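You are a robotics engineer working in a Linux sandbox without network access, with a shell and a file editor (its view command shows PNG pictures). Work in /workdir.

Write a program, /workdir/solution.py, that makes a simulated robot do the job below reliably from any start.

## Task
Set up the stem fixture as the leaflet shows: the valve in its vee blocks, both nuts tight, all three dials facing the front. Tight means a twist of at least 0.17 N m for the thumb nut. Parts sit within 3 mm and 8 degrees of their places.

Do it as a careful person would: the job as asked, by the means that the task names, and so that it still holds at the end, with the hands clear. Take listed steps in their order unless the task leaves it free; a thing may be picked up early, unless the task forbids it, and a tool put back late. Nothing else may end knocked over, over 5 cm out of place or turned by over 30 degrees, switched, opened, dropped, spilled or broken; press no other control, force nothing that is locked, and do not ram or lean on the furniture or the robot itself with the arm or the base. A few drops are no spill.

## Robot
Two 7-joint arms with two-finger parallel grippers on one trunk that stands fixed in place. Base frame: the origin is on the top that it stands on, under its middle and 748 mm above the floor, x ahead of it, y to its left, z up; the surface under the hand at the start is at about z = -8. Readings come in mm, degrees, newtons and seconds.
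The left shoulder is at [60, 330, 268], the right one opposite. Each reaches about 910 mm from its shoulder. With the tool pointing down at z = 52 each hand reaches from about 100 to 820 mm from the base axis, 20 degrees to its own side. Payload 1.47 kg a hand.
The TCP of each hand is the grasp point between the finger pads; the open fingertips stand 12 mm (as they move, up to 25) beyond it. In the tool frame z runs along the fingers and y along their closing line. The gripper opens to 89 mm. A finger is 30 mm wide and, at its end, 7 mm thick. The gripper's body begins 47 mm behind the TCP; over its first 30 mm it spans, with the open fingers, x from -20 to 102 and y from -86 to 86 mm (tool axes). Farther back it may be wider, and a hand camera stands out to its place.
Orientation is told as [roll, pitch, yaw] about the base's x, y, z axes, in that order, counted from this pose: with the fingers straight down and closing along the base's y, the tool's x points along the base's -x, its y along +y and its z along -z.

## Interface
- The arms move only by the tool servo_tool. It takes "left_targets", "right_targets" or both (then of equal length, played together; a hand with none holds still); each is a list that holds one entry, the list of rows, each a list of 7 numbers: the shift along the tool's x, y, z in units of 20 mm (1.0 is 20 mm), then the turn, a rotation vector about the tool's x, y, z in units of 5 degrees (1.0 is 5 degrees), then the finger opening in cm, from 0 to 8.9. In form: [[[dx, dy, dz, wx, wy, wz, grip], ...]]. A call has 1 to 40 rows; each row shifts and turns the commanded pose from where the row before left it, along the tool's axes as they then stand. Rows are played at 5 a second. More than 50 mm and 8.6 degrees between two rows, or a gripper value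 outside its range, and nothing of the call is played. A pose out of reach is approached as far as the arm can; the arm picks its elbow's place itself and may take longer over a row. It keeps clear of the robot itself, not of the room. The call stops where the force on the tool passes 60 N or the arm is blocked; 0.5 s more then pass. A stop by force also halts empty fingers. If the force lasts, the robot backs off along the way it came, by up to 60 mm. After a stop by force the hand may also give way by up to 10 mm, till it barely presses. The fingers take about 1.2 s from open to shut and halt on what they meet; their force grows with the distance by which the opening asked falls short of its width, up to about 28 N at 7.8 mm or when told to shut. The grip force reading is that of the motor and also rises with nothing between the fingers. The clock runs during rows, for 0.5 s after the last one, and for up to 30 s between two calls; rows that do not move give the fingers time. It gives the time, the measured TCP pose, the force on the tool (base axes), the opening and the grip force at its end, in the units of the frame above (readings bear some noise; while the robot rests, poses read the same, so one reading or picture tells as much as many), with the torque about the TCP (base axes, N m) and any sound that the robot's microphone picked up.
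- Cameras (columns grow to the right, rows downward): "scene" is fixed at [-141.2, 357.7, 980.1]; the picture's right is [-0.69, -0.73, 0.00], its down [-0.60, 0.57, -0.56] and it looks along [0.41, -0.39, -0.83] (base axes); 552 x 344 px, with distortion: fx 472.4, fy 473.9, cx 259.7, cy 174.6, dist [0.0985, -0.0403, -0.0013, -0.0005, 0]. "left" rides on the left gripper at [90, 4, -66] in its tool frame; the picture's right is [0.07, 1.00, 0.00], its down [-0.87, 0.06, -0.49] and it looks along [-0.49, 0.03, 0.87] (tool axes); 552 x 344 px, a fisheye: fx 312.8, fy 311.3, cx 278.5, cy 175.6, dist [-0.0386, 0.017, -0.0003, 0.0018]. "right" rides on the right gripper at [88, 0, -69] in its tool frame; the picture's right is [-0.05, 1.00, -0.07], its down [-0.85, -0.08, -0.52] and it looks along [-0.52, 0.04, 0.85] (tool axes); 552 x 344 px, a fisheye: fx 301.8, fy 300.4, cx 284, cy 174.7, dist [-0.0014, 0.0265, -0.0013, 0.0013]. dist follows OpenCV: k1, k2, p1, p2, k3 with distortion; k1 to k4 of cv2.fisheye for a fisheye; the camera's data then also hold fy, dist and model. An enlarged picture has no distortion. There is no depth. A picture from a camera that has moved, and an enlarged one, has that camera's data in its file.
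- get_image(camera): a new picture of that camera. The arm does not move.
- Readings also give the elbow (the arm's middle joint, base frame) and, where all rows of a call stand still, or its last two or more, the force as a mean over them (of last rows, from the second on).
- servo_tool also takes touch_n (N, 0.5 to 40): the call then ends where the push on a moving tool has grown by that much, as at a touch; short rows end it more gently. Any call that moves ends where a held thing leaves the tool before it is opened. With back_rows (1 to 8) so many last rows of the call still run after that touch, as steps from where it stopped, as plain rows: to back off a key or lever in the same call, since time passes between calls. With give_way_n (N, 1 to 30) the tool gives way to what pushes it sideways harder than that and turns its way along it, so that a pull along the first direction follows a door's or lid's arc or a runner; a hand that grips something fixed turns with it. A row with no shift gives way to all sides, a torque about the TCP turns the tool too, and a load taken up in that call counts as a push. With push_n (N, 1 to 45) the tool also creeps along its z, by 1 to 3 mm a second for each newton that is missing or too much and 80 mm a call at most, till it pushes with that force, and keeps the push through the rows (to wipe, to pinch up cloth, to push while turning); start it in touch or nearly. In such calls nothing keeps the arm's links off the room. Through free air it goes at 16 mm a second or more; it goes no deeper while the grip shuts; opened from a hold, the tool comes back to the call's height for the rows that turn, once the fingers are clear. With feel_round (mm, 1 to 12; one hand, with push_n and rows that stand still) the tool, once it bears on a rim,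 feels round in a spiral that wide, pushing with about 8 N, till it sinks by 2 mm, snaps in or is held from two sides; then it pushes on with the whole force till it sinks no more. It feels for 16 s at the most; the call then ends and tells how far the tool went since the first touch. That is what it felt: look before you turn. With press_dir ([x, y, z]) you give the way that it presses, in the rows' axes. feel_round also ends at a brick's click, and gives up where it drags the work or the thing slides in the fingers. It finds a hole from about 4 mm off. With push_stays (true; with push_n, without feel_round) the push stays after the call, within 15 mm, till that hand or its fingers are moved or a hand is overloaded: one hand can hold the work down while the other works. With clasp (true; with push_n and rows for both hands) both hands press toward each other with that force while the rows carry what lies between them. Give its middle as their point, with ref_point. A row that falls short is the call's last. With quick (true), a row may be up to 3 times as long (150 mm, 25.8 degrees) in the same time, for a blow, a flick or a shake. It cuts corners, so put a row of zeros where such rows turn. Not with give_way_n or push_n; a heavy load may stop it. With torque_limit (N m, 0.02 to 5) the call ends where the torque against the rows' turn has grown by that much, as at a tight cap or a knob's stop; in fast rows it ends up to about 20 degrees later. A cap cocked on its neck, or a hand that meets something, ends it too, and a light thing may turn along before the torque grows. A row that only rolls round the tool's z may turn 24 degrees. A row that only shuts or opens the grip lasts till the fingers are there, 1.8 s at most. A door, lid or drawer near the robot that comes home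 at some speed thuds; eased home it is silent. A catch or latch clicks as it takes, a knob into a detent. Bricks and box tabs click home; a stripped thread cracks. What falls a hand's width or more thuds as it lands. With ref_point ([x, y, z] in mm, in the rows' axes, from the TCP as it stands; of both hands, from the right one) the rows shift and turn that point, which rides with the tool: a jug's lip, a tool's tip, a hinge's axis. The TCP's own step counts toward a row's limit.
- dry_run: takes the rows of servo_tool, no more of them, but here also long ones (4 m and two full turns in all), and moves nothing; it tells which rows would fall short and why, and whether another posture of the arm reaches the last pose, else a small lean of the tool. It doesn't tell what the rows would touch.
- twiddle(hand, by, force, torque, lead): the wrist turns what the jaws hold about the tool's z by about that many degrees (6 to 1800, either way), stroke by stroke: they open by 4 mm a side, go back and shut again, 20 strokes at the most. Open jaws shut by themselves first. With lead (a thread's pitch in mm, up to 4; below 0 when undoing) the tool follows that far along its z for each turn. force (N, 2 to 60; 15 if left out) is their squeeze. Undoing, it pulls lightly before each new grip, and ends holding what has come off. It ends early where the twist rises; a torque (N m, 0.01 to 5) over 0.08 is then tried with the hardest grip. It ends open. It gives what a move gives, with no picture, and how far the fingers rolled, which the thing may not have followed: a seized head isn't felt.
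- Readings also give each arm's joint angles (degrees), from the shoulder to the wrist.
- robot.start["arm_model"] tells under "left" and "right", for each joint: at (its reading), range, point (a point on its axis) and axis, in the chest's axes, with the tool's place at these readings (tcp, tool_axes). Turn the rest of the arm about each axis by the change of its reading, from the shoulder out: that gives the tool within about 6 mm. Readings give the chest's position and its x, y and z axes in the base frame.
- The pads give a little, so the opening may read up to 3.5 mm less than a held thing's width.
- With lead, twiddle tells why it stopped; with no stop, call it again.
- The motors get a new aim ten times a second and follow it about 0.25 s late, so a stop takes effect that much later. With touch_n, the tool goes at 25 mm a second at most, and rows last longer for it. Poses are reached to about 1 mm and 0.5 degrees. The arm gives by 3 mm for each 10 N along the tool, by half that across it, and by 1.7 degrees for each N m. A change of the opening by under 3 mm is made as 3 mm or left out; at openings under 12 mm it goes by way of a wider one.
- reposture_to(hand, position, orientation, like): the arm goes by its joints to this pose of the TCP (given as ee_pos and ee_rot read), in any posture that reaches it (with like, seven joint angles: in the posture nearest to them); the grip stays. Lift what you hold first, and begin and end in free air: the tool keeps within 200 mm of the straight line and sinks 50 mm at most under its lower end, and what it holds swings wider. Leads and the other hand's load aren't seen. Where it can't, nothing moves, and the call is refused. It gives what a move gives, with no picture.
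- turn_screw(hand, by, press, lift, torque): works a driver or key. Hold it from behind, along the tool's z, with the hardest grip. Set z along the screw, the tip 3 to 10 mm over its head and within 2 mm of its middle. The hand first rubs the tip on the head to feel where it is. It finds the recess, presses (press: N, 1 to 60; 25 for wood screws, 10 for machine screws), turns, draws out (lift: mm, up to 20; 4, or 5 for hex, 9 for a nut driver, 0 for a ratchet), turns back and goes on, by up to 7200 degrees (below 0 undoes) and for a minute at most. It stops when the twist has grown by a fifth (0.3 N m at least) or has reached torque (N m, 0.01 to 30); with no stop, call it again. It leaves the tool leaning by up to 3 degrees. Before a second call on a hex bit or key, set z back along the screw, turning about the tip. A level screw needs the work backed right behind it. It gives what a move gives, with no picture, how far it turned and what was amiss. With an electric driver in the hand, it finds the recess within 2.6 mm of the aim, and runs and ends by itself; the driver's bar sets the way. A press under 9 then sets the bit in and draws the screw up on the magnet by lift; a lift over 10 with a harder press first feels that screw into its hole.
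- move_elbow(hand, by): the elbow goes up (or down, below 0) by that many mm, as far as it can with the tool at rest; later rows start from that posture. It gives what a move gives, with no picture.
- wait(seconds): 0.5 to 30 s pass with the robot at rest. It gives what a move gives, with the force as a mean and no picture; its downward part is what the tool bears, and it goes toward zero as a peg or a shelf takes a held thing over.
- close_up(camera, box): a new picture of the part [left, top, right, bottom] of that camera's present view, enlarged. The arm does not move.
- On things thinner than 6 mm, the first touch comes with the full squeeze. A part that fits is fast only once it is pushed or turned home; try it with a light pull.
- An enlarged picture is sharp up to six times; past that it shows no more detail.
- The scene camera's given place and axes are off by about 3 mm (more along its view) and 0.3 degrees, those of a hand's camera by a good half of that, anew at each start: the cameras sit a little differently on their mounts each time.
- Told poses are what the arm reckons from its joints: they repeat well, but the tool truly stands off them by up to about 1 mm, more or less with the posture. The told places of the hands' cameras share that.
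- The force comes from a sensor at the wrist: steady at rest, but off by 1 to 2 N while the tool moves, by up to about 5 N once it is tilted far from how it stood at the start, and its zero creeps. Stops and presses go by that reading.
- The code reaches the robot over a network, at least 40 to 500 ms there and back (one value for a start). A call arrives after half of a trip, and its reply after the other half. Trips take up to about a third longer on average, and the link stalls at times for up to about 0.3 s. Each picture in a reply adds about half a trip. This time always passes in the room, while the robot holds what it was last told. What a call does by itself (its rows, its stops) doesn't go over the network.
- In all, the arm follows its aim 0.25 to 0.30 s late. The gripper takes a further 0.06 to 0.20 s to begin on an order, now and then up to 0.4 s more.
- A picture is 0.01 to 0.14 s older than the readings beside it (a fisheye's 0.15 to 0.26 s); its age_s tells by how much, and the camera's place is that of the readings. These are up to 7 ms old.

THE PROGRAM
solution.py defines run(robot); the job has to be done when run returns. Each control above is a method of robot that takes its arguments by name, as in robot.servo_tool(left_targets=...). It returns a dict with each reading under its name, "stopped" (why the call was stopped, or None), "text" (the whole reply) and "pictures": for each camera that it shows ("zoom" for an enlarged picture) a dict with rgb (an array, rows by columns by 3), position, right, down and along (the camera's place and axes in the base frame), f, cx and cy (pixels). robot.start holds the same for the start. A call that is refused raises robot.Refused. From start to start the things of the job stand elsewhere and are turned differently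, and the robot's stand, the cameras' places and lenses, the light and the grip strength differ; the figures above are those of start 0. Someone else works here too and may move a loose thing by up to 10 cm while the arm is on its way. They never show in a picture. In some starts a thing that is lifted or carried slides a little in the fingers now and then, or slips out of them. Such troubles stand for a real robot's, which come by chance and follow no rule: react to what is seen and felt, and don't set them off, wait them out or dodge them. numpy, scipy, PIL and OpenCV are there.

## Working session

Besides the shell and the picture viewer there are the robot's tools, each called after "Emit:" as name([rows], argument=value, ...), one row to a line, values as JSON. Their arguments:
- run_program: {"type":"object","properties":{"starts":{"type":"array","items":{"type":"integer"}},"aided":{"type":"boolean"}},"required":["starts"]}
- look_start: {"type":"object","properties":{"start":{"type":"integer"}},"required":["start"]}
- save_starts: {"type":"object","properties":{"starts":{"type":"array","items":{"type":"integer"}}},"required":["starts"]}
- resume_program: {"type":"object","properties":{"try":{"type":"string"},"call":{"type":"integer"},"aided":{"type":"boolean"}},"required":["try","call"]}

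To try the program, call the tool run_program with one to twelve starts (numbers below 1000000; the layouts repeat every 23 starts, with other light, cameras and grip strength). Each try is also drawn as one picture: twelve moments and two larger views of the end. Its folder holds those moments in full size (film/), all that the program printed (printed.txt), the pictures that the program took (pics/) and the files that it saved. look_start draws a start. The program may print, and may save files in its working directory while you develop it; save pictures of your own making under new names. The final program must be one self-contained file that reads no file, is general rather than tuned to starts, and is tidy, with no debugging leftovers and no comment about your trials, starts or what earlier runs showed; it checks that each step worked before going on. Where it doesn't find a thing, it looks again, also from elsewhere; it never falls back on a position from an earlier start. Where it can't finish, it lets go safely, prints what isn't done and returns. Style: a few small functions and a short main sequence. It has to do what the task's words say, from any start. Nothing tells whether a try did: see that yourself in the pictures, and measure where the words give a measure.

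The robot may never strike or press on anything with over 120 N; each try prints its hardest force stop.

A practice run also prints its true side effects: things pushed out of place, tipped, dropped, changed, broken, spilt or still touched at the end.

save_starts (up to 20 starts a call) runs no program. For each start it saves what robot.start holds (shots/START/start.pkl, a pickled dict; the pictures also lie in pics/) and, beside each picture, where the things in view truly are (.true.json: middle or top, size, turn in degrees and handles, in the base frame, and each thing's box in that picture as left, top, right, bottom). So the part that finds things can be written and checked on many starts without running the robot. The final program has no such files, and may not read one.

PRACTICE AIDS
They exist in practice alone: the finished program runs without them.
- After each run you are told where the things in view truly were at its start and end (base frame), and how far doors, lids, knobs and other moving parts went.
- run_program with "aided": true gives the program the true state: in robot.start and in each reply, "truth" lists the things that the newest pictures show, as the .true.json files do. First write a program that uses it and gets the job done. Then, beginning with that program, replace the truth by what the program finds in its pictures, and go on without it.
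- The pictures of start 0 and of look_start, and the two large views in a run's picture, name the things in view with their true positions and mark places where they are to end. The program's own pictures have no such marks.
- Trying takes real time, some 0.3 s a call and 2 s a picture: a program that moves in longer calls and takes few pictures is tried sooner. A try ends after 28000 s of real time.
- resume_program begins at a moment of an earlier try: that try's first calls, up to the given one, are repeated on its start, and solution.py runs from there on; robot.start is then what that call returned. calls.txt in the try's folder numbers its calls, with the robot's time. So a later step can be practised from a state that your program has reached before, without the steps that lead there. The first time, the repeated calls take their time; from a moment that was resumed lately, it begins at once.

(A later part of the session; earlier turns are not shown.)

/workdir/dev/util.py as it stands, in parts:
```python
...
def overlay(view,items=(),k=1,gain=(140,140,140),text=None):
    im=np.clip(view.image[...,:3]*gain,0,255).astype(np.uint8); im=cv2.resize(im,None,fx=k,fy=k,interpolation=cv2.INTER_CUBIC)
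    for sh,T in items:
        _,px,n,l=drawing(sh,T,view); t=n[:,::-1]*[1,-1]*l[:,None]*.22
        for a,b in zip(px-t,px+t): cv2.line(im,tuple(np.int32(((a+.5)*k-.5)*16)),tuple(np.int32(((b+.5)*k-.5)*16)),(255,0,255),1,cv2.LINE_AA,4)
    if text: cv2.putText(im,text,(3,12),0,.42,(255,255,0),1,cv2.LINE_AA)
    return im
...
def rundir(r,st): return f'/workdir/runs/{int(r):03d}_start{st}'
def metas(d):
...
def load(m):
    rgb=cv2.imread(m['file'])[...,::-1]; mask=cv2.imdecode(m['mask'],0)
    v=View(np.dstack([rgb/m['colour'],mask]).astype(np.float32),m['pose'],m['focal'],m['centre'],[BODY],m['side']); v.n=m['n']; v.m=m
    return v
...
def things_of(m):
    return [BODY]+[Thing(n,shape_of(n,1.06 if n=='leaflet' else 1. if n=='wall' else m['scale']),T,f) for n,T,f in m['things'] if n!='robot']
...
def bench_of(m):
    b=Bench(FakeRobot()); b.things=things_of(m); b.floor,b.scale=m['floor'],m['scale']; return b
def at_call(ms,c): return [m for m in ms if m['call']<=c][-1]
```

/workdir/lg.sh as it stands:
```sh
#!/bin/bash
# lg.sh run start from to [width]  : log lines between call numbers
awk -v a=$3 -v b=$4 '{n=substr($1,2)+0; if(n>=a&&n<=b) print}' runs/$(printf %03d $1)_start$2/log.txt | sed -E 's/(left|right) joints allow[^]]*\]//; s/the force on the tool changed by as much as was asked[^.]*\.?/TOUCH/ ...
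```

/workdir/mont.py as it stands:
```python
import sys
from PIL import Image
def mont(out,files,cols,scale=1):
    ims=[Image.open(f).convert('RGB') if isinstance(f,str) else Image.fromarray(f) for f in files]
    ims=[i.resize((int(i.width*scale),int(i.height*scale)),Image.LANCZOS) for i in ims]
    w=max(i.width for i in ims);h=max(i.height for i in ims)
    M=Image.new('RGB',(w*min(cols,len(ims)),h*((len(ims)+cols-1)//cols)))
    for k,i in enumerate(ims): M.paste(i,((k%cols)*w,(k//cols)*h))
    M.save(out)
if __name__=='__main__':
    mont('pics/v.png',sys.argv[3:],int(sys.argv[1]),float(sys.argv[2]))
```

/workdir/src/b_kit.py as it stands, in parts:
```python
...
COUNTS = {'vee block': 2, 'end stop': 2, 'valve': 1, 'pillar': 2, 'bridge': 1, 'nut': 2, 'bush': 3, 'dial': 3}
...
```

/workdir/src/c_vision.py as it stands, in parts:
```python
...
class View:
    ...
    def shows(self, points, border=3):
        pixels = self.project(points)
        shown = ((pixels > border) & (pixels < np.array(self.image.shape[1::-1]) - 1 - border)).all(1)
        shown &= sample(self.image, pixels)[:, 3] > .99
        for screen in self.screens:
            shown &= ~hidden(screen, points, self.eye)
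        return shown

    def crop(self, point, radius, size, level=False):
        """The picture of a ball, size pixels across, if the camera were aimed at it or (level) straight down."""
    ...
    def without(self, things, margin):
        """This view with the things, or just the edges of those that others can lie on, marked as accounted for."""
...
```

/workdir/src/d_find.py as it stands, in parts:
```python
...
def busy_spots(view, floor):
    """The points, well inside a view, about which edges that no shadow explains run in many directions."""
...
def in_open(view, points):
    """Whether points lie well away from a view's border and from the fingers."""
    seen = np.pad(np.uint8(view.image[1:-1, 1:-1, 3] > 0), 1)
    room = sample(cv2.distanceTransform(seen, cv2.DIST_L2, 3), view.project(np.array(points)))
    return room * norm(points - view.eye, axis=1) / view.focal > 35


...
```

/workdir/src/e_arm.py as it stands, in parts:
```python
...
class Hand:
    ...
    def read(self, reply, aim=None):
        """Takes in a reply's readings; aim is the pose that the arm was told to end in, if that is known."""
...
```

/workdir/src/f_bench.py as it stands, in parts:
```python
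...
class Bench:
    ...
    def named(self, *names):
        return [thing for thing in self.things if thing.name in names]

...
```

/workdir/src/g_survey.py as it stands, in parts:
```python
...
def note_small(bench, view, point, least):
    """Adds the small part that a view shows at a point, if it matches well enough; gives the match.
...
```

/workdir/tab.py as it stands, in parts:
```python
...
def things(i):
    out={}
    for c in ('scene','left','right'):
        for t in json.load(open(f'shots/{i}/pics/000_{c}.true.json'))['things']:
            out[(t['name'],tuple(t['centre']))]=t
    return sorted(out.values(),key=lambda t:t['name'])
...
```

```bash
cd /workdir && J=1 ./lg.sh 16 3 911 952 330 | grep -v " err \|refine \| small \|plan_move\|track\|free_spot" | tail -26; ./lg.sh 16 3 527 533 300 | grep " \. "
```

```text
[926] pic 291 left [309.7 -75.4 105.3] 70 f 488
[926] in_hand [[1.26 pillar(309.1 -77.2 137.8|x-152 z0/33) left 18.38 (108.3 53.6 36.8|x29 z180/-18) (309.7 -75.1 55.7|x-122 z180/115)] v291 (0.6 0.3 12.9|x30 z180/-180)] -> (2.2 -0.3 11.9|x30 z180/-154)
[926] drift [0.1 -0. -0. ] -0.03
[927] . l 1 [310.9 -72.7 149.6] [0 0 58] F [0. 0.2 0.3] w 18.1 J [37 7 21 123 -3 51 -62] 
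[928] . l 40 {'touch_n': 3.5} [311.1 -73.1 115.9] [0 0 58] F [-0.1 0.2 0.6] w 18.1 J [38 10 21 125 -5 46 -60] @16 TOUCH
[929] . l 24 {'push_n': 8, 'press_dir': [0.0, -0.0, 1.0]} [311. -72.9 93.4] [0 0 49] F [0.2 -0.4 0.9] w 7.6 J [36 13 22 126 -8 42 -67] @9 the held thing left the tool; the commanded pose is now the measured one
[930] . l 24 {'push_n': 8, 'press_dir': [0.0, -0.0, 1.0]} [311.1 -72.7 93.4] [0 0 49] F [-2.1 2.9 7.1] w 7.6 J [35 13 24 126 -8 42 -67] 
[931] . l 3 {'push_n': 10, 'feel_round': 3, 'press_dir': [0.0, -0.0, 1.0]} [311.4 -72.4 93.2] [0 1 49] F [-8.6 1. 10. ] w 7.6 J [33 13 25 126 -7 42 -69] the left tool went since the first touch: [0.3, 0.3, -0.1]
[932] . l 24 {'push_n': 8, 'press_dir': [-0.02, -0.0, 1.0]} [314.2 -69.9 93.2] [0 1 48] F [-5.3 3.4 8.5] w 7.6 J [32 13 26 126 -7 42 -69] 
[932] work_home [left pillar (2.2 -0.3 11.9|x30 z180/-154) (310.7 -73.2 54.6|x-122 z180/32)] -> False
[933] . l 6 [315.5 -68. 106.6] [0 0 49] F [-11.9 20.7 33.2] w 7.1 J [32 12 26 126 -6 44 -69] stops so far: 1, the hardest at 76 N @6 the force on the tool passed its limit at 76 N (the readings are from after the stop); the commanded pose is now the measured one
[935] pic 292 left [312.7 -71.6 77.4] 70 f 439
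[935] MISHAP the pillar has slipped out
[936] . l 1 [315.6 -67.9 106.6] [0 1 49] F [-3.7 8.5 16.1] w 7.1 J [32 12 26 126 -6 44 -69] stops so far: 1, the hardest at 76 N
[938] . l 28 [315.6 -67.7 110.7] [0 0 50] F [0.9 -0.9 -0.4] w 7.1 J [32 11 26 125 -6 45 -68] stops so far: 2, the hardest at 76 N @3 the force on the tool passed its limit at 69 N (the readings are from after the stop); the commanded pose is now the measured one
[938] MISHAP @3 the force on the tool passed its limit at 69 N (the readings are from after the stop); the commanded pose is now the measured one
[939] . l 26 {'touch_n': 3} [315.6 -67.7 110.7] [0 0 50] F [0.4 -0.1 0.6] w 7.1 J [31 11 26 125 -6 45 -68] stops so far: 2, the hardest at 76 N @2 TOUCH
[940] . l 1 [315.6 -67.8 110.6] [0 0 50] F [0.3 0. 0.2] w 27.5 J [31 11 26 125 -6 45 -68] stops so far: 2, the hardest at 76 N
[941] . l 5 [316.4 -67.4 166.3] [0 0 50] F [0.2 0.2 0.2] w 27.5 J [30 5 27 122 -3 54 -71] stops so far: 2, the hardest at 76 N
[942] . l 1 [316.2 -67.5 165.9] [0 0 50] F [0.1 0.1 0.2] w 88.0 J [30 6 27 122 -3 54 -71] stops so far: 2, the hardest at 76 N
[944] . l 11 [551.6 -139.5 135.6] [-18 14 75] F [0.5 -0.5 0.4] w 88.0 J [29 33 16 97 -11 29 -54] stops so far: 2, the hardest at 76 N
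[946] pic 293 left [580.4 -195.4 9.4] 51 f 1107
[948] . l 36 [158.3 601.8 327.4] [0 0 170] F [0.2 0.1 0.6] w 88.0 J [-38 -41 -22 133 -14 86 -64] stops so far: 2, the hardest at 76 N
[950] . r 23 [565.7 -186. 146.3] [3 1 -180] F [0.2 -0.3 0.4] w 87.6 J [42 17 -27 111 7 54 12] stops so far: 2, the hardest at 76 N
[952] pic 294 right [580.4 -195.4 9.4] 51 f 1129
[952] MISHAP the pillar is not where it was
[527] . l 1 [177.7 147.9 33.7] [0 -15 73] F [-0.1 0.7 1.7] w 39.3 
[528] . l 3 [176.8 147.7 53.9] [0 -15 73] F [0.4 0.4 -1.3] w 39.3 
[530] . l 11 [311.6 -19.4 78.8] [0 -15 88] F [0. 0.2 0.6] w 2.1 @11 the held thing left the tool; the commanded pose is now the measured one
[531] . l 1 [311.6 -19.2 78.8] [0 -15 88] F [0.2 0.4 0.6] w 0.0 
[533] . l 11 [282.5 41.7 336.4] [0 20 120] F [0.1 0.1 0.6] w 87.6 
```

```bash
cd /workdir && cat > wv.py <<'EOF'
# wv.py run start x,y,z [from to] : views that show a point, with what the search makes of it
exec(open('/workdir/dev/util.py').read())
ms=metas(rundir(sys.argv[1],sys.argv[2])); p=np.array(eval(sys.argv[3]),float); ims=[]
a,z=(int(sys.argv[4]),int(sys.argv[5])) if len(sys.argv)>4 else (0,9999)
for m in ms:
    if 'inspect' not in m['caller'] or not a<=m['call']<=z or norm(m['point']-p)>(300 if m['radius']>100 else 45): continue
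    b=bench_of(m); v=load(m); v.screens=b.named('robot','leaflet')
    if not v.shows(p[None])[0]: continue
    if m['radius']>100:
        sp=busy_spots(v.without(b.things,3),b.floor); t='open%d busy%.0f'%(in_open(v,[p])[0],min([norm((s-p)[:2]) for s in sp] or [999]))
    else:
        n=len(b.things); s=note_small(b,v,m['point'],.1); t='%.2f %s'%(s,b.things[-1].name if len(b.things)>n else '')
    it=[(b.things[-1].shape,b.things[-1].pose)] if m['radius']<100 and len(b.things)>n else []
    w=v.without(b.things[:len(things_of(m))],3 if m['radius']>100 else 1).crop(p,60,230); w.image[...,0]+=.5*(w.image[...,3]>1.5)
    ims.append(overlay(w,it,gain=(110,143,115),text=f"{m['n']} {t}"))
    if len(ims)>=int(os.environ.get('N',12)): break
print(len(ims)); mont('pics/v.png',ims,min(6,len(ims)),1)
EOF
python3 wv.py 16 4 163,-385,0
```

```text
12
```

View /workdir/pics/v.png

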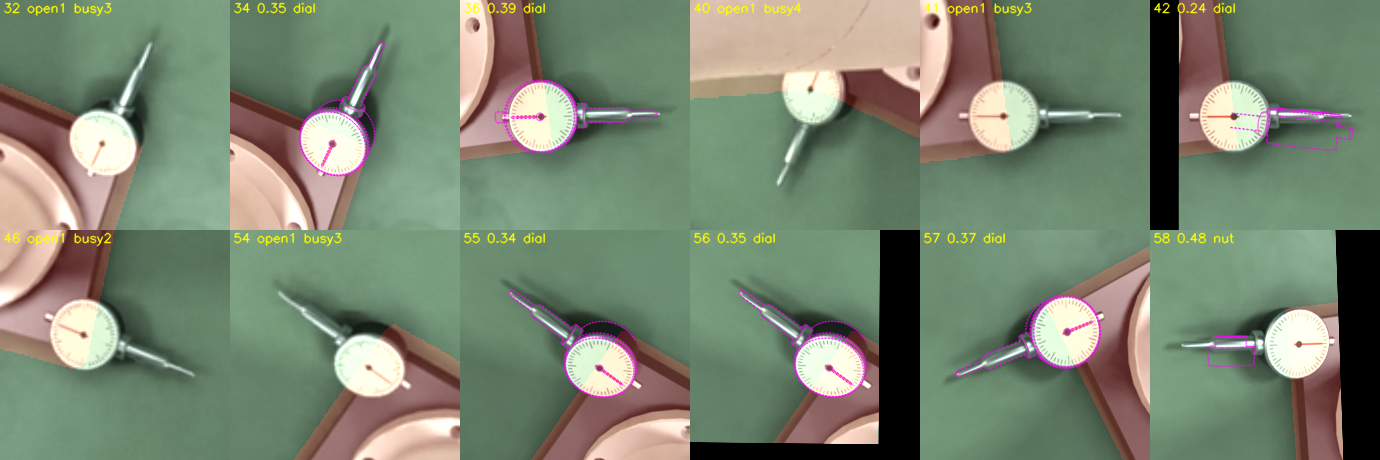

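```bash
cd /workdir && F=' err \|refine in\|plan_move\|free_spot\| pic '; ./lg.sh 16 3 803 804 150 | grep track; ./lg.sh 16 5 327 328 150| grep track; ./lg.sh 16 7 282 313 200 | grep -v "$F" | grep -v "\. [lr] [0-9]* \[" | head -12; echo; ./lg.sh 16 5 212 219 150 | grep -v "$F" | head -7; echo; ./lg.sh 16 2 294 300 150 | grep -v "$F" | head -6; echo;  ./lg.sh 16 8 722 750 150 | grep  "refine seat\|check_seat\|MISH" | awk '$4>0.42 || $2!="refine"' | head -12
cat > /tmp/v.py <<'EOF'
exec(open('/workdir/dev/util.py').read())
ims=[]
for st,c,r in ((3,804,75),(5,328,75),(7,299,75),(7,311,75),(5,214,45),(2,295,45),(6,531,35),(6,557,35),(6,588,35),(8,733,50)):
    ms=metas(rundir(16,st)); m=at_call(ms,c); v=load(m)
    th=min([t for t in things_of(m) if t.name in COUNTS],key=lambda t:norm(t.middle-m['point']))
    ims.append(overlay(v.crop(m['point'],r,280),[(th.shape,th.pose)] if norm(th.middle-m['point'])<25 else [],gain=(110,143,115),text=f"{st}:{m['n']}"))
    print(st,m['n'],m['point'].round(),[(t['name'][-5:],t['centre'],t['tilt']) for t in sorted(m['truth'] or [],key=lambda t:norm(t['centre']-m['point']))[:1]])
mont('pics/v.png',ims,5,1)
EOF
python3 /tmp/v.py
```

```text
[804] track [(579.6 -35.7 12.8|x-167 z89/-93) [v250 v251] [8 8 8 10 10 10] 10] -> [0.26 (570.1 -33.4 15.6|x151 z91/-90)]
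[328] track [(233.2 -117.7 15.9|x136 z89/72) [v79 v80] [8 8 8 10 10 10] 10] -> [0.31 (232.2 -117.8 16.0|x169 z90/73)]
[282] track [(260.6 -488.6 20.6|x-105 z91/90) [v68 v69] [8 8 8 10 10 10] 10] -> [0.59 (262.9 -489.9 25.9|x-168 z91/89)]
[282] confirm [valve(262.9 -489.9 25.9|x-168 z91/89) [v68 v69]] -> None
[288] track [(262.9 -489.9 25.9|x-168 z91/89) [v68 v69 v70] [8 8 8 10 10 10] 10] -> [0.59 (263.0 -489.8 26.0|x-175 z91/89)]
[288] confirm [valve(263.0 -489.8 26.0|x-175 z91/89) [v68 v69 v70]] -> None
[291] . r 12 {'touch_n': 4} [264.6 -496.4 46.1] [4 1 89] F [0. 0.2 0.6] w 16.6 
[297] in_hand [[1.44 valve(301.5 -193.2 85.6|x-90 z106/89) right 7.39 (264.2 -495.9 45.8|x-91 z176/-170) (300.8 -191.1 64.6|x-91 z180/148)] v71 (-6.7 0.4 20.2|x128 z90/-180)] -> (0.4 0.7 22.9|x0 z74/-
[297] drift [-0. 0.3 -0.1] -0.03
[299] . r 19 {'touch_n': 3.5} [302.4 -189.9 82.8] [0 -15 90] F [-0.4 -0.3 1.1] w 8.0 @13 TOUCH
[300] . r 3 {'push_n': 10, 'feel_round': 3, 'press_dir': [0.27, 0.0, 0.96]} [303.6 -189.6 76.4] [0 -15 87] F [-3.4 -0.2 7.9] w 7.7 the right tool went since the first touch: [2.3, 0.2, -4.7]
[300] work_home [right valve (0.4 0.7 22.9|x0 z74/-180) (301.5 -190.1 67.0|x-90 z164/89)] -> False
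[303] in_hand [[1.44 valve(304.4 -185.9 83.7|x-90 z91/88) right 7.39 (264.2 -495.9 45.8|x-91 z176/-170) (300.8 -191.1 64.6|x-91 z180/148)] v72 (0.4 0.7 22.9|x0 z74/-180)] -> (1.1 0.7 22.9|x0 z74/-180)
[303] drift [0.3 0. -0.2] -0.00

[212] track [(412.2 260.6 9.3|x45 z0/-136) [v63] [8 8 0.30 0.01 0.01 8] 10] -> [0.80 (410.8 258.7 9.3|x46 z0/44)]
[212] confirm [vee block(410.8 258.7 9.3|x46 z0/44) [v63]] -> None
[213] . l 1 [415.6 264.2 91. ] [0 0 -135] F [-0.2 0.1 -0.1] w 48.4 
[214] . l 1 [414.3 262.5 85.5] [0 0 -134] F [-0.4 0.1 -0.1] w 48.4 
[215] . l 12 {'touch_n': 4} [414.7 262.3 39.6] [0 0 -134] F [-0.2 -0.2 0.1] w 48.4 
[216] . l 1 [414.5 262.2 39.6] [0 0 -134] F [-0.1 0. -0.2] w 0.0 
[217] . l 1 [414.7 262.2 40.7] [0 0 -134] F [-0.4 -0.2 -0.3] w 47.3 

[294] . l 1 [133.3 95.7 96. ] [0 0 -180] F [0. 0.2 -0.1] w 28.1 
[295] . l 1 [132.8 95.2 91.1] [0 0 -180] F [-0.2 0.1 0.1] w 28.1 
[296] . l 12 {'touch_n': 4} [133.3 93.8 80.2] [0 0 -180] F [-0.1 0.2 0.1] w 28.1 left hand out of reach, approached as far as the arm can: row 4 (row 
[297] . l 1 [133.3 93.8 80.2] [0 0 -180] F [-0.1 0.3 0.1] w 0.0 
[298] . l 1 [133.3 93.8 80.2] [0 0 -180] F [-0.2 0.2 0. ] w 28.1 
[299] . l 5 [133.9 94.5 135.9] [0 0 -180] F [-0.1 0.1 0.1] w 28.1 

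[723] refine seat 0.44 shift [1.1 0.4 -2.2] turn [0.6 1.5 -2.3]
[723] refine seat 0.53 shift [1.3 1.1 -1.4] turn [-0.2 1.9 0.5]
[727] refine seat 0.45 shift [1.5 0.3 -3. ] turn [2.5 2.7 0.7]
[733] refine seat 0.45 shift [1.3 -0.1 -2.2] turn [0.4 2.1 1. ]
[733] refine seat 0.43 shift [1.2 -0. 0. ] turn [-0.4 -0.3 0.7]
[733] refine seat 0.44 shift [1.2 -0.2 -3.6] turn [-0.4 -0.5 1.3]
[733] refine seat 0.44 shift [1.4 -0.2 -7.2] turn [-0.5 1. 1.3]
[733] MISHAP the dial does not sit at its place
3 251 [580. -36.  13.] [('gauge', [479.0, -106.0, 8.0], 90)]
5 80 [ 233. -118.   16.] [('valve', [234.0, -120.0, 21.0], 90)]
7 71 [ 301. -185.   74.] [('valve', [302.0, -186.0, 87.0], 90)]
7 73 [ 299. -181.   71.] [('valve', [299.0, -172.0, 88.0], 101)]
5 63 [412. 261.   9.] [('block', [411.0, 259.0, 10.0], 0)]
2 60 [133.  95.  24.] [('illar', [133.0, 95.0, 24.0], 0)]
6 111 [ 385. -139.    2.] [('gauge', [379.0, -126.0, 5.0], 75)]
6 119 [ 381. -134.    3.] [('gauge', [379.0, -126.0, 5.0], 75)]
6 129 [ 390. -138.    5.] [('gauge', [379.0, -126.0, 5.0], 75)]
8 125 [ 283. -166.   91.] [('gauge', [284.0, -165.0, 91.0], 0)]
```

View /workdir/pics/v.png

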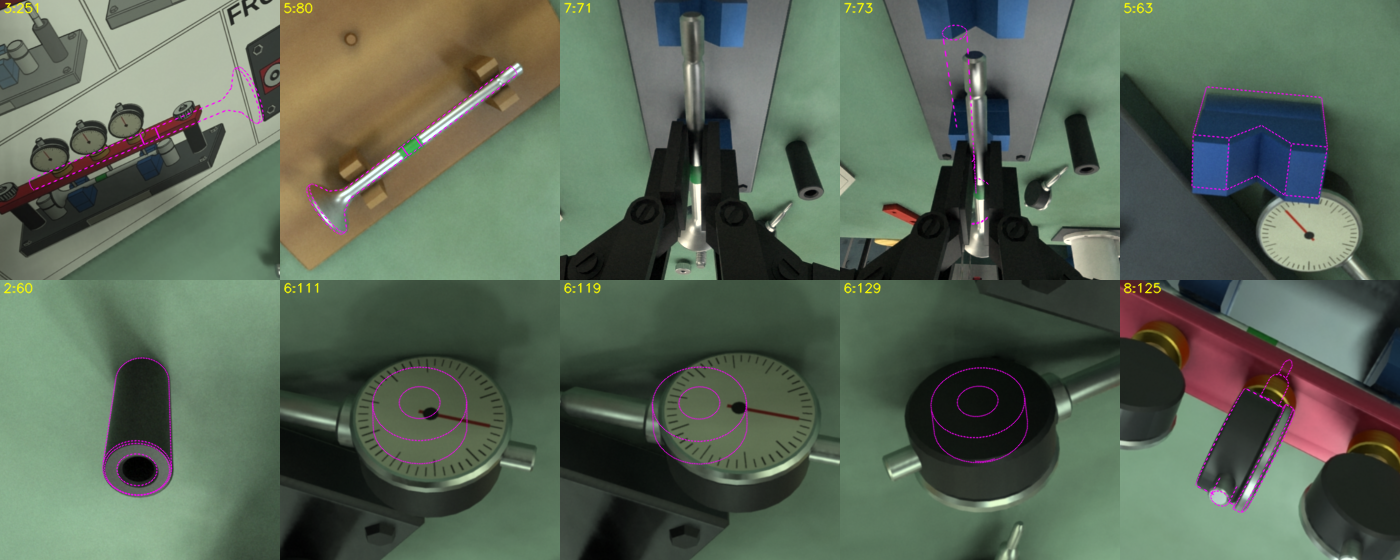

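```bash
cd /workdir && wc -l src/*.py && cat src/i_carry.py src/j_job.py
```

```text
  198 src/a_geom.py
  117 src/b_kit.py
  134 src/c_vision.py
  183 src/d_find.py
  218 src/e_arm.py
   88 src/f_bench.py
  194 src/g_survey.py
  116 src/h_plan.py
  186 src/i_carry.py
  158 src/j_job.py
 1592 total
# ---------------------------------------------------------------- taking and carrying

def above(pose, relief, skin, clearance, least):
    """The pose raised by at least `least`, and so far that the skin clears everything."""
    return shift(0, 0, max(least, clearance - relief.headroom(np.array([pose]), skin)[1, 0])) @ pose


def withdrawn(pose, height):
    """A tool pose raised in such a way that open fingers slide off what is between them."""
    way = Z - pose[:3, 1] * pose[2, 1]
    return shift(*way / way[2] * height) @ pose


def among(bench, view, subject):
    """The view with everything near its subject as what may hide that."""
    view.screens = [thing for thing in bench.things if thing is not subject and thing.name != 'wall'
                    and norm(thing.middle - subject.middle) < thing.shape.radius + subject.shape.radius + 50]
    return view


def portrait(bench, hand, part):
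    return among(bench, bench.picture(hand, part.middle, part.shape.radius + 25), part)


def confirm(bench, part, views):
    """Brings a part's pose up to date, also if it lies another way up, or forgets the part if it is gone."""
    score, pose = track(part.shape, part.pose, views, freedom(part.name, part.pose), 10)
    found = [(score + .06, score, pose)]
    for view, handy in product(views[-2:], (True, False)) if part.name in SMALL and score < SURE else ():
        _, guess = find_small(part.name, part.shape, level_at(bench, part.middle), view.without(view.screens, 1), handy)
        if guess is not None:
            score, pose = refine(part.shape, guess, views, freedom(part.name, guess))
            found.append((score, score, pose))
    _, score, pose = best_of(found)
    if score < .35:
        bench.forget(part)
        raise Mishap(f'the {part.name} is not where it was')
    part.pose = pose


def examine(bench, part):
    """Close looks from two sides at a part that does not stand on a face; gives the pictures."""
    if freedom(part.name, part.pose) != FREE:
        return []
    across = .35 * unit(np.cross(Z, part.pose[:3, 2] + .2 * part.pose[:3, 0]))
    views = [portrait(bench, bench.aim(part.middle, 220, unit(Z + side)), part) for side in (across, -across)]
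    confirm(bench, part, views)
    return views


def hover_over(bench, plan):
    hand, relief = plan.hand, bench.relief()
    bench.make_room(hand)
    if not bench.travel(hand, above(plan.pick, relief, hand.skin(plan.width, WIDE_OPEN), 20, 50), relief):
        raise Mishap(f'the {plan.part.name} is out of reach')


def last_look(bench, plan, views):
    """Corrects a plan by where the part now lies."""
    part, before = plan.part, plan.part.pose
    confirm(bench, part, [*views, portrait(bench, plan.hand, part)])
    part.pose = min(part.pose @ symmetries(part.name), key=lambda pose: norm(pose - before))
    if distance(before, part.pose) > 8 or norm(rotation_vector(inv(before) @ part.pose)) > 20:
        raise Mishap(f'the {part.name} has moved')
    if part.name in ROUND:
        part.pose = moved_to(swing(before[:3, 2], part.pose[:3, 2]) @ before, part.pose[:3, 3])
    plan.pick = part.pose @ inv(before) @ plan.pick


def grasp(plan):
    """Lowers the fingers round a part and shuts them."""
    hand, pick = plan.hand, plan.pick
    hand.grip(plan.width + PLAY)
    hand.follow([withdrawn(pick, hand.pose[2, 3] - pick[2, 3] - 5)])
    if hand.move(pick, 4, touch_n=4) or distance(hand.pose, pick) < 1.5:
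        hand.grip(0)
        if -3.5 < hand.width - plan.width < 2.5:
            return
    hand.snags.append(pick)
    let_go(plan)
    raise Mishap(f'the fingers did not get hold of the {plan.part.name}')


def let_go(plan):
    plan.hand.grip(plan.width + PLAY)
    plan.hand.move(withdrawn(plan.hand.aim, 55), 12)
    plan.hand.grip(WIDE_OPEN)


def in_hand(bench, plan, view, held):
    """How the part now sits in the fingers, as its pose in the tool's frame."""
    hand, part, found = plan.hand, plan.part, []
    part.pose = hand.pose @ held
    among(bench, view, part)
    for pitch, x, z in product((0, -14, 14), (0, -4, 4), (0, 5)):
        if best_of(found)[0] < SURE:
            slid = shift(x, 0, z + 12) @ turn(pitch * Y) @ shift(0, 0, -12)
            score, pose = refine(part.shape, hand.pose @ slid @ held, [view], (3, .6, 3, 1, 6, 1), hand.pose, True)
            found.append((score - .012 * min(distance(pose, part.pose), 5), pose))
    score, part.pose = best_of(found)
    if score < .25:
        raise Mishap(f'the {part.name} sits askew in the fingers')
    return inv(hand.pose) @ part.pose


def drift_of(bench, base, view):
    """The small move that takes a fixed thing from where it is thought to be to where the view shows it."""
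    step = adjust(base.shape, lambda x, _: base.pose @ nudge(x), (1, 1, .3, .01, .01, .4), [among(bench, view, base)],
                  (7, 5, 3, 2))
    return base.pose @ nudge(step) @ inv(base.pose)


def lower(hand, place):
    """Lowers what the hand holds till it bears."""
    hand.move(moved_to(place, np.r_[place[:2, 3], hand.aim[2, 3]]), 8)
    hand.move(shift(0, 0, -4) @ place, 2.5, touch_n=3.5)


def work_home(hand, name, held, place):
    """Eases a part that has caught down to its place, by twisting and feeling round; tells whether it got there."""
    twists = np.array([1, 2, 3, 2, 1, 0, -1, -2, -3, -2, -1, 0] * 2) * (2.5 if name == 'dial' else 6)
    for twisting in (False,) if name in ('vee block', 'valve', 'bridge') else (True, True, False, True):
        if hand.pose[2, 3] > place[2, 3] + 1.5:
            axis, down = shift(*(hand.aim @ held)[:3, 3]), (-hand.pose[2, :3]).tolist()
            if twisting:
                hand.play([axis @ turn(twist * Z) @ inv(axis) @ hand.aim for twist in twists], push_n=8, press_dir=down)
            else:
                hand.play([hand.aim] * 3, push_n=10, feel_round=3, press_dir=down)
    return hand.pose[2, 3] < place[2, 3] + 3


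def deliver(bench, plan, goal, held, base):
    """Carries a held part over its goal, looks at both, and lowers it."""
    hand, part, relief = plan.hand, plan.part, bench.relief(plan.part)
    load = apply(held, part.shape.skin)
    hover = above(goal @ inv(held), relief, np.vstack([load, hand.skin(plan.width, plan.width)]), 16, 20)
    hand.follow(between(hand.aim, shift(0, 0, 20) @ hand.aim, 8))
    if not bench.travel(hand, hover, relief, [load]):
        raise Mishap('the place is out of reach')
    for _ in range(3):
        middle = apply(hand.pose @ held, part.shape.middle)
        view = bench.picture(hand, (2 * middle + goal[:3, 3]) / 3, max(70, part.shape.radius + 20))
        if not holds(plan):
            raise Mishap(f'the {part.name} has slipped out')
        held = in_hand(bench, plan, view, held)
        place = (drift_of(bench, base, view) if base else SAME) @ goal @ inv(held)
        lower(hand, place)
        if not base or work_home(hand, part.name, held, place):
            return
        hand.rise(hover[2, 3] - hand.pose[2, 3], 10)
    raise Mishap(f'the {part.name} does not go home')


def holds(plan):
    return plan.hand.width > plan.width / 2


def carry(bench, plan, views, base=None):
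    """Takes a part to the plan's goal and keeps hold of it there; else puts it back or notes its loss."""
    hand, part, goal = plan.hand, plan.part, plan.goal
    hover_over(bench, plan)
    last_look(bench, plan, views)
    grasp(plan)
    held = inv(hand.pose) @ part.pose
    try:
        deliver(bench, plan, goal, held, base)
        part.pose = goal
    except Mishap:
        hand.grip(0)
        if hand.width > 2:
            put_back(bench, plan, held)
        part.pose = hand.pose @ held
        bench.forget(part)
        raise


def put_back(bench, plan, held):
    """Sets a held part down where it was taken or, failing that, on what is under it."""
    hand = plan.hand
    hand.snags.append(plan.place)
    with suppress(Mishap):
        bench.travel(hand, shift(0, 0, 40) @ plan.pick, bench.relief(plan.part), [apply(held, plan.part.shape.skin)])
    hand.rise(plan.pick[2, 3] - hand.pose[2, 3] - 2, 3, touch_n=3)
    let_go(plan)


# ---------------------------------------------------------------- the job

# The leaflet's steps: a part, and where its middle belongs along the plate and over the table.
STEPS = ([('vee block', x, PLATE_TOP + 15.8) for x in VEE_PINS] + [('end stop', x, PLATE_TOP + 18.65) for x in STOP_PINS]
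         + [('valve', np.mean(STOP_PINS), PLATE_TOP + 27.4)] + [('pillar', x, PLATE_TOP + 24.85) for x in STUDS]
         + [('bridge', 0, BRIDGE_TOP - 5.7)] + [('nut', x, BRIDGE_TOP + 7.15) for x in STUDS]
         + [('bush', x, BRIDGE_TOP - 1.7) for x in GAUGE_HOLES] + [('dial', x, BRIDGE_TOP + 30.6) for x in GAUGE_HOLES])
THREAD, PITCH, TIGHTENING = 7.2, 1.15, .25  # a nut's way along the thread, its way in one turn, its twist in N m
ATTEMPTS = 10


def lay_aside(bench, part):
    """Lays a part, or else a neighbour that hems it in, on a clear spot."""
    for other in sorted(bench.loose(), key=lambda thing: norm(thing.middle - part.middle))[:3]:
        if norm(other.middle - part.middle) < other.shape.radius + 70:
            views = examine(bench, other)
            plan = rehearsed(bench, plan_aside, other)
            if plan.hand:
                carry(bench, plan, views)
                let_go(plan)
                return confirm(bench, other, [portrait(bench, plan.hand, other)])
    bench.forget(part)
    raise Mishap(f'the {part.name} cannot be gripped')


def lies_on_plate(bench, part):
    corners = apply(inv(bench.plate.pose) @ part.pose, part.shape.corners)
    return (abs(corners[:, :2]) < bench.plate.shape.corners.max(0)[:2] - 3).all(1).any()


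def check_seat(bench, hand, part):
    """Makes sure, if need be from more sides, that a part sits at its place, and sees which way a dial faces."""
    views, goal, dial = [], part.pose, part.name == 'dial'
    for side in (0, -.8, .8):
        if side:
            hand = bench.aim(part.middle, 230, unit(Z + side * bench.plate.pose[:3, 1]))
        views.append(portrait(bench, hand, part))
        score, pose = best_of(refine(part.shape, start, views, (1, 1, 3, 3, 3, 8), known=True)
                              for start in goal @ spins(12 if dial else 1))
        part.fixed = score > .35 and distance(pose, goal) < 2.5 and angle(pose[:3, 2], goal[:3, 2]) < 6
        if part.fixed and (side or not dial):
            part.pose = goal @ turn(bearing((inv(goal) @ pose)[:, 0]) * Z * dial)
            return
    score, part.pose = best_of(refine(part.shape, shift(0, 0, height) @ goal, views, FREE, known=True)
                               for height in range(0, 60, 4))
    if score < .35:
        bench.forget(part)
    raise Mishap(f'the {part.name} does not sit at its place')


def take_again(bench, part, goal):
    """Grips a part on the fixture squarely from above, so that it can be turned about its own axis."""
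    plan = rehearsed(bench, plan_move, part, np.array([goal]), 0, True)
    if not plan.hand:
        raise Mishap(f'the {part.name} cannot be gripped')
    hover_over(bench, plan)
    grasp(plan)
    return plan


def screw_down(bench, nut, seat):
    """Turns a nut till it has withstood the tightening twist twice; tells whether it has, down on the bridge."""
    plan, stalls = take_again(bench, nut, nut.pose), 0
    hand = plan.hand
    for _ in range(8):
        lead = PITCH if hand.pose[2, 3] - plan.pick[2, 3] > seat[2, 3] - nut.pose[2, 3] + 1 else .05
        hand.read(hand.robot.twiddle(hand=hand.side, by=1080, lead=lead, torque=TIGHTENING))
        stalls = stalls + 1 if 'rose to the torque' in hand.reply['text'] else 0
        if stalls == 2:
            break
    let_go(plan)
    nut.pose = seat
    check_seat(bench, hand, nut)
    return stalls == 2


def face_front(bench, dial, seat):
    """Turns a dial in its bush toward the front, if need be; tells whether it faces that way."""
    if angle(dial.pose[:3, 0], seat[:3, 0]) > 3:
        plan = take_again(bench, dial, seat)
        plan.hand.move(plan.place)
        let_go(plan)
        dial.pose = seat
        check_seat(bench, plan.hand, dial)
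    return angle(dial.pose[:3, 0], seat[:3, 0]) < 4


def better_laid_aside(bench, part, goals, costs):
    """Whether a part gets to a goal more easily if it is set down and taken anew on the way."""
    direct = plan_move(bench, part, goals, costs).cost
    aside = plan_aside(bench, part) if direct > 5 else Plan()
    return aside.hand and aside.cost + plan_move(bench, Thing(part.name, part.shape, aside.goal), goals, costs).cost < direct - 1


def bring(bench, name, seat):
    """One move toward having a part of that name at its seat; gives the part once it is there."""
    search(bench, [name], bench.last_loss)
    strays = [part for part in bench.loose() if lies_on_plate(bench, part)]
    if strays and [part.name for part in strays] != [name]:
        return lay_aside(bench, max(strays, key=lambda part: part.middle[2]))
    if not bench.loose(name):
        raise Mishap(f'no {name} is to be found')
    goals = seat @ (spins(24) if name == 'dial' else symmetries(name))
    costs = (name == 'dial') * 2 * np.sqrt(angle(goals[:, :3, 0], seat[:3, 0]) / 180)
    part = min(strays or bench.loose(name), key=lambda p: plan_move(bench, p, goals, costs).cost)
    if better_laid_aside(bench, part, goals, costs):
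        return lay_aside(bench, part)
    views = examine(bench, part)
    plan = rehearsed(bench, plan_move, part, goals, costs)
    if not plan.hand:
        return lay_aside(bench, part)
    carry(bench, plan, views, bench.named('bridge')[0] if name in ('bush', 'dial') else bench.plate)
    let_go(plan)
    check_seat(bench, plan.hand, part)
    return part


def persist(step, *arguments):
    """Repeats a step till it gives a result, also after mishaps."""
    trouble = 'it does not come right'
    for _ in range(ATTEMPTS):
        try:
            if result := step(*arguments):
                return result
        except Mishap as mishap:
            trouble = str(mishap)
    raise Mishap(trouble)


def fit(bench, name, x, z):
    """Does one of the leaflet's steps."""
    seat = bench.plate.pose @ shift(x * bench.scale, 0, z * bench.scale) @ turn(-90 * Y * (name == 'valve'))
    part = persist(bring, bench, name, seat @ shift(0, 0, THREAD * (name == 'nut')))
    if name in ('nut', 'dial'):
        persist(screw_down if name == 'nut' else face_front, bench, part, seat)


def survey(bench):
    views = find_plate(bench)
    find_leaflet(bench, views)
    measure_plate(bench)
    find_tray(bench, views)
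    search(bench, COUNTS, bench.plate.middle)
    touch_plate(bench)


def run(robot):
    bench, to_do = Bench(robot), list(STEPS)
    try:
        survey(bench)
        while to_do:
            fit(bench, *to_do[0])
            to_do.pop(0)
    except Mishap as mishap:
        print(f'Not done: {", ".join(name for name, _, _ in to_do)} ({mishap}).')
    for hand in bench.hands:
        with suppress(Mishap):
            bench.park(hand)
```

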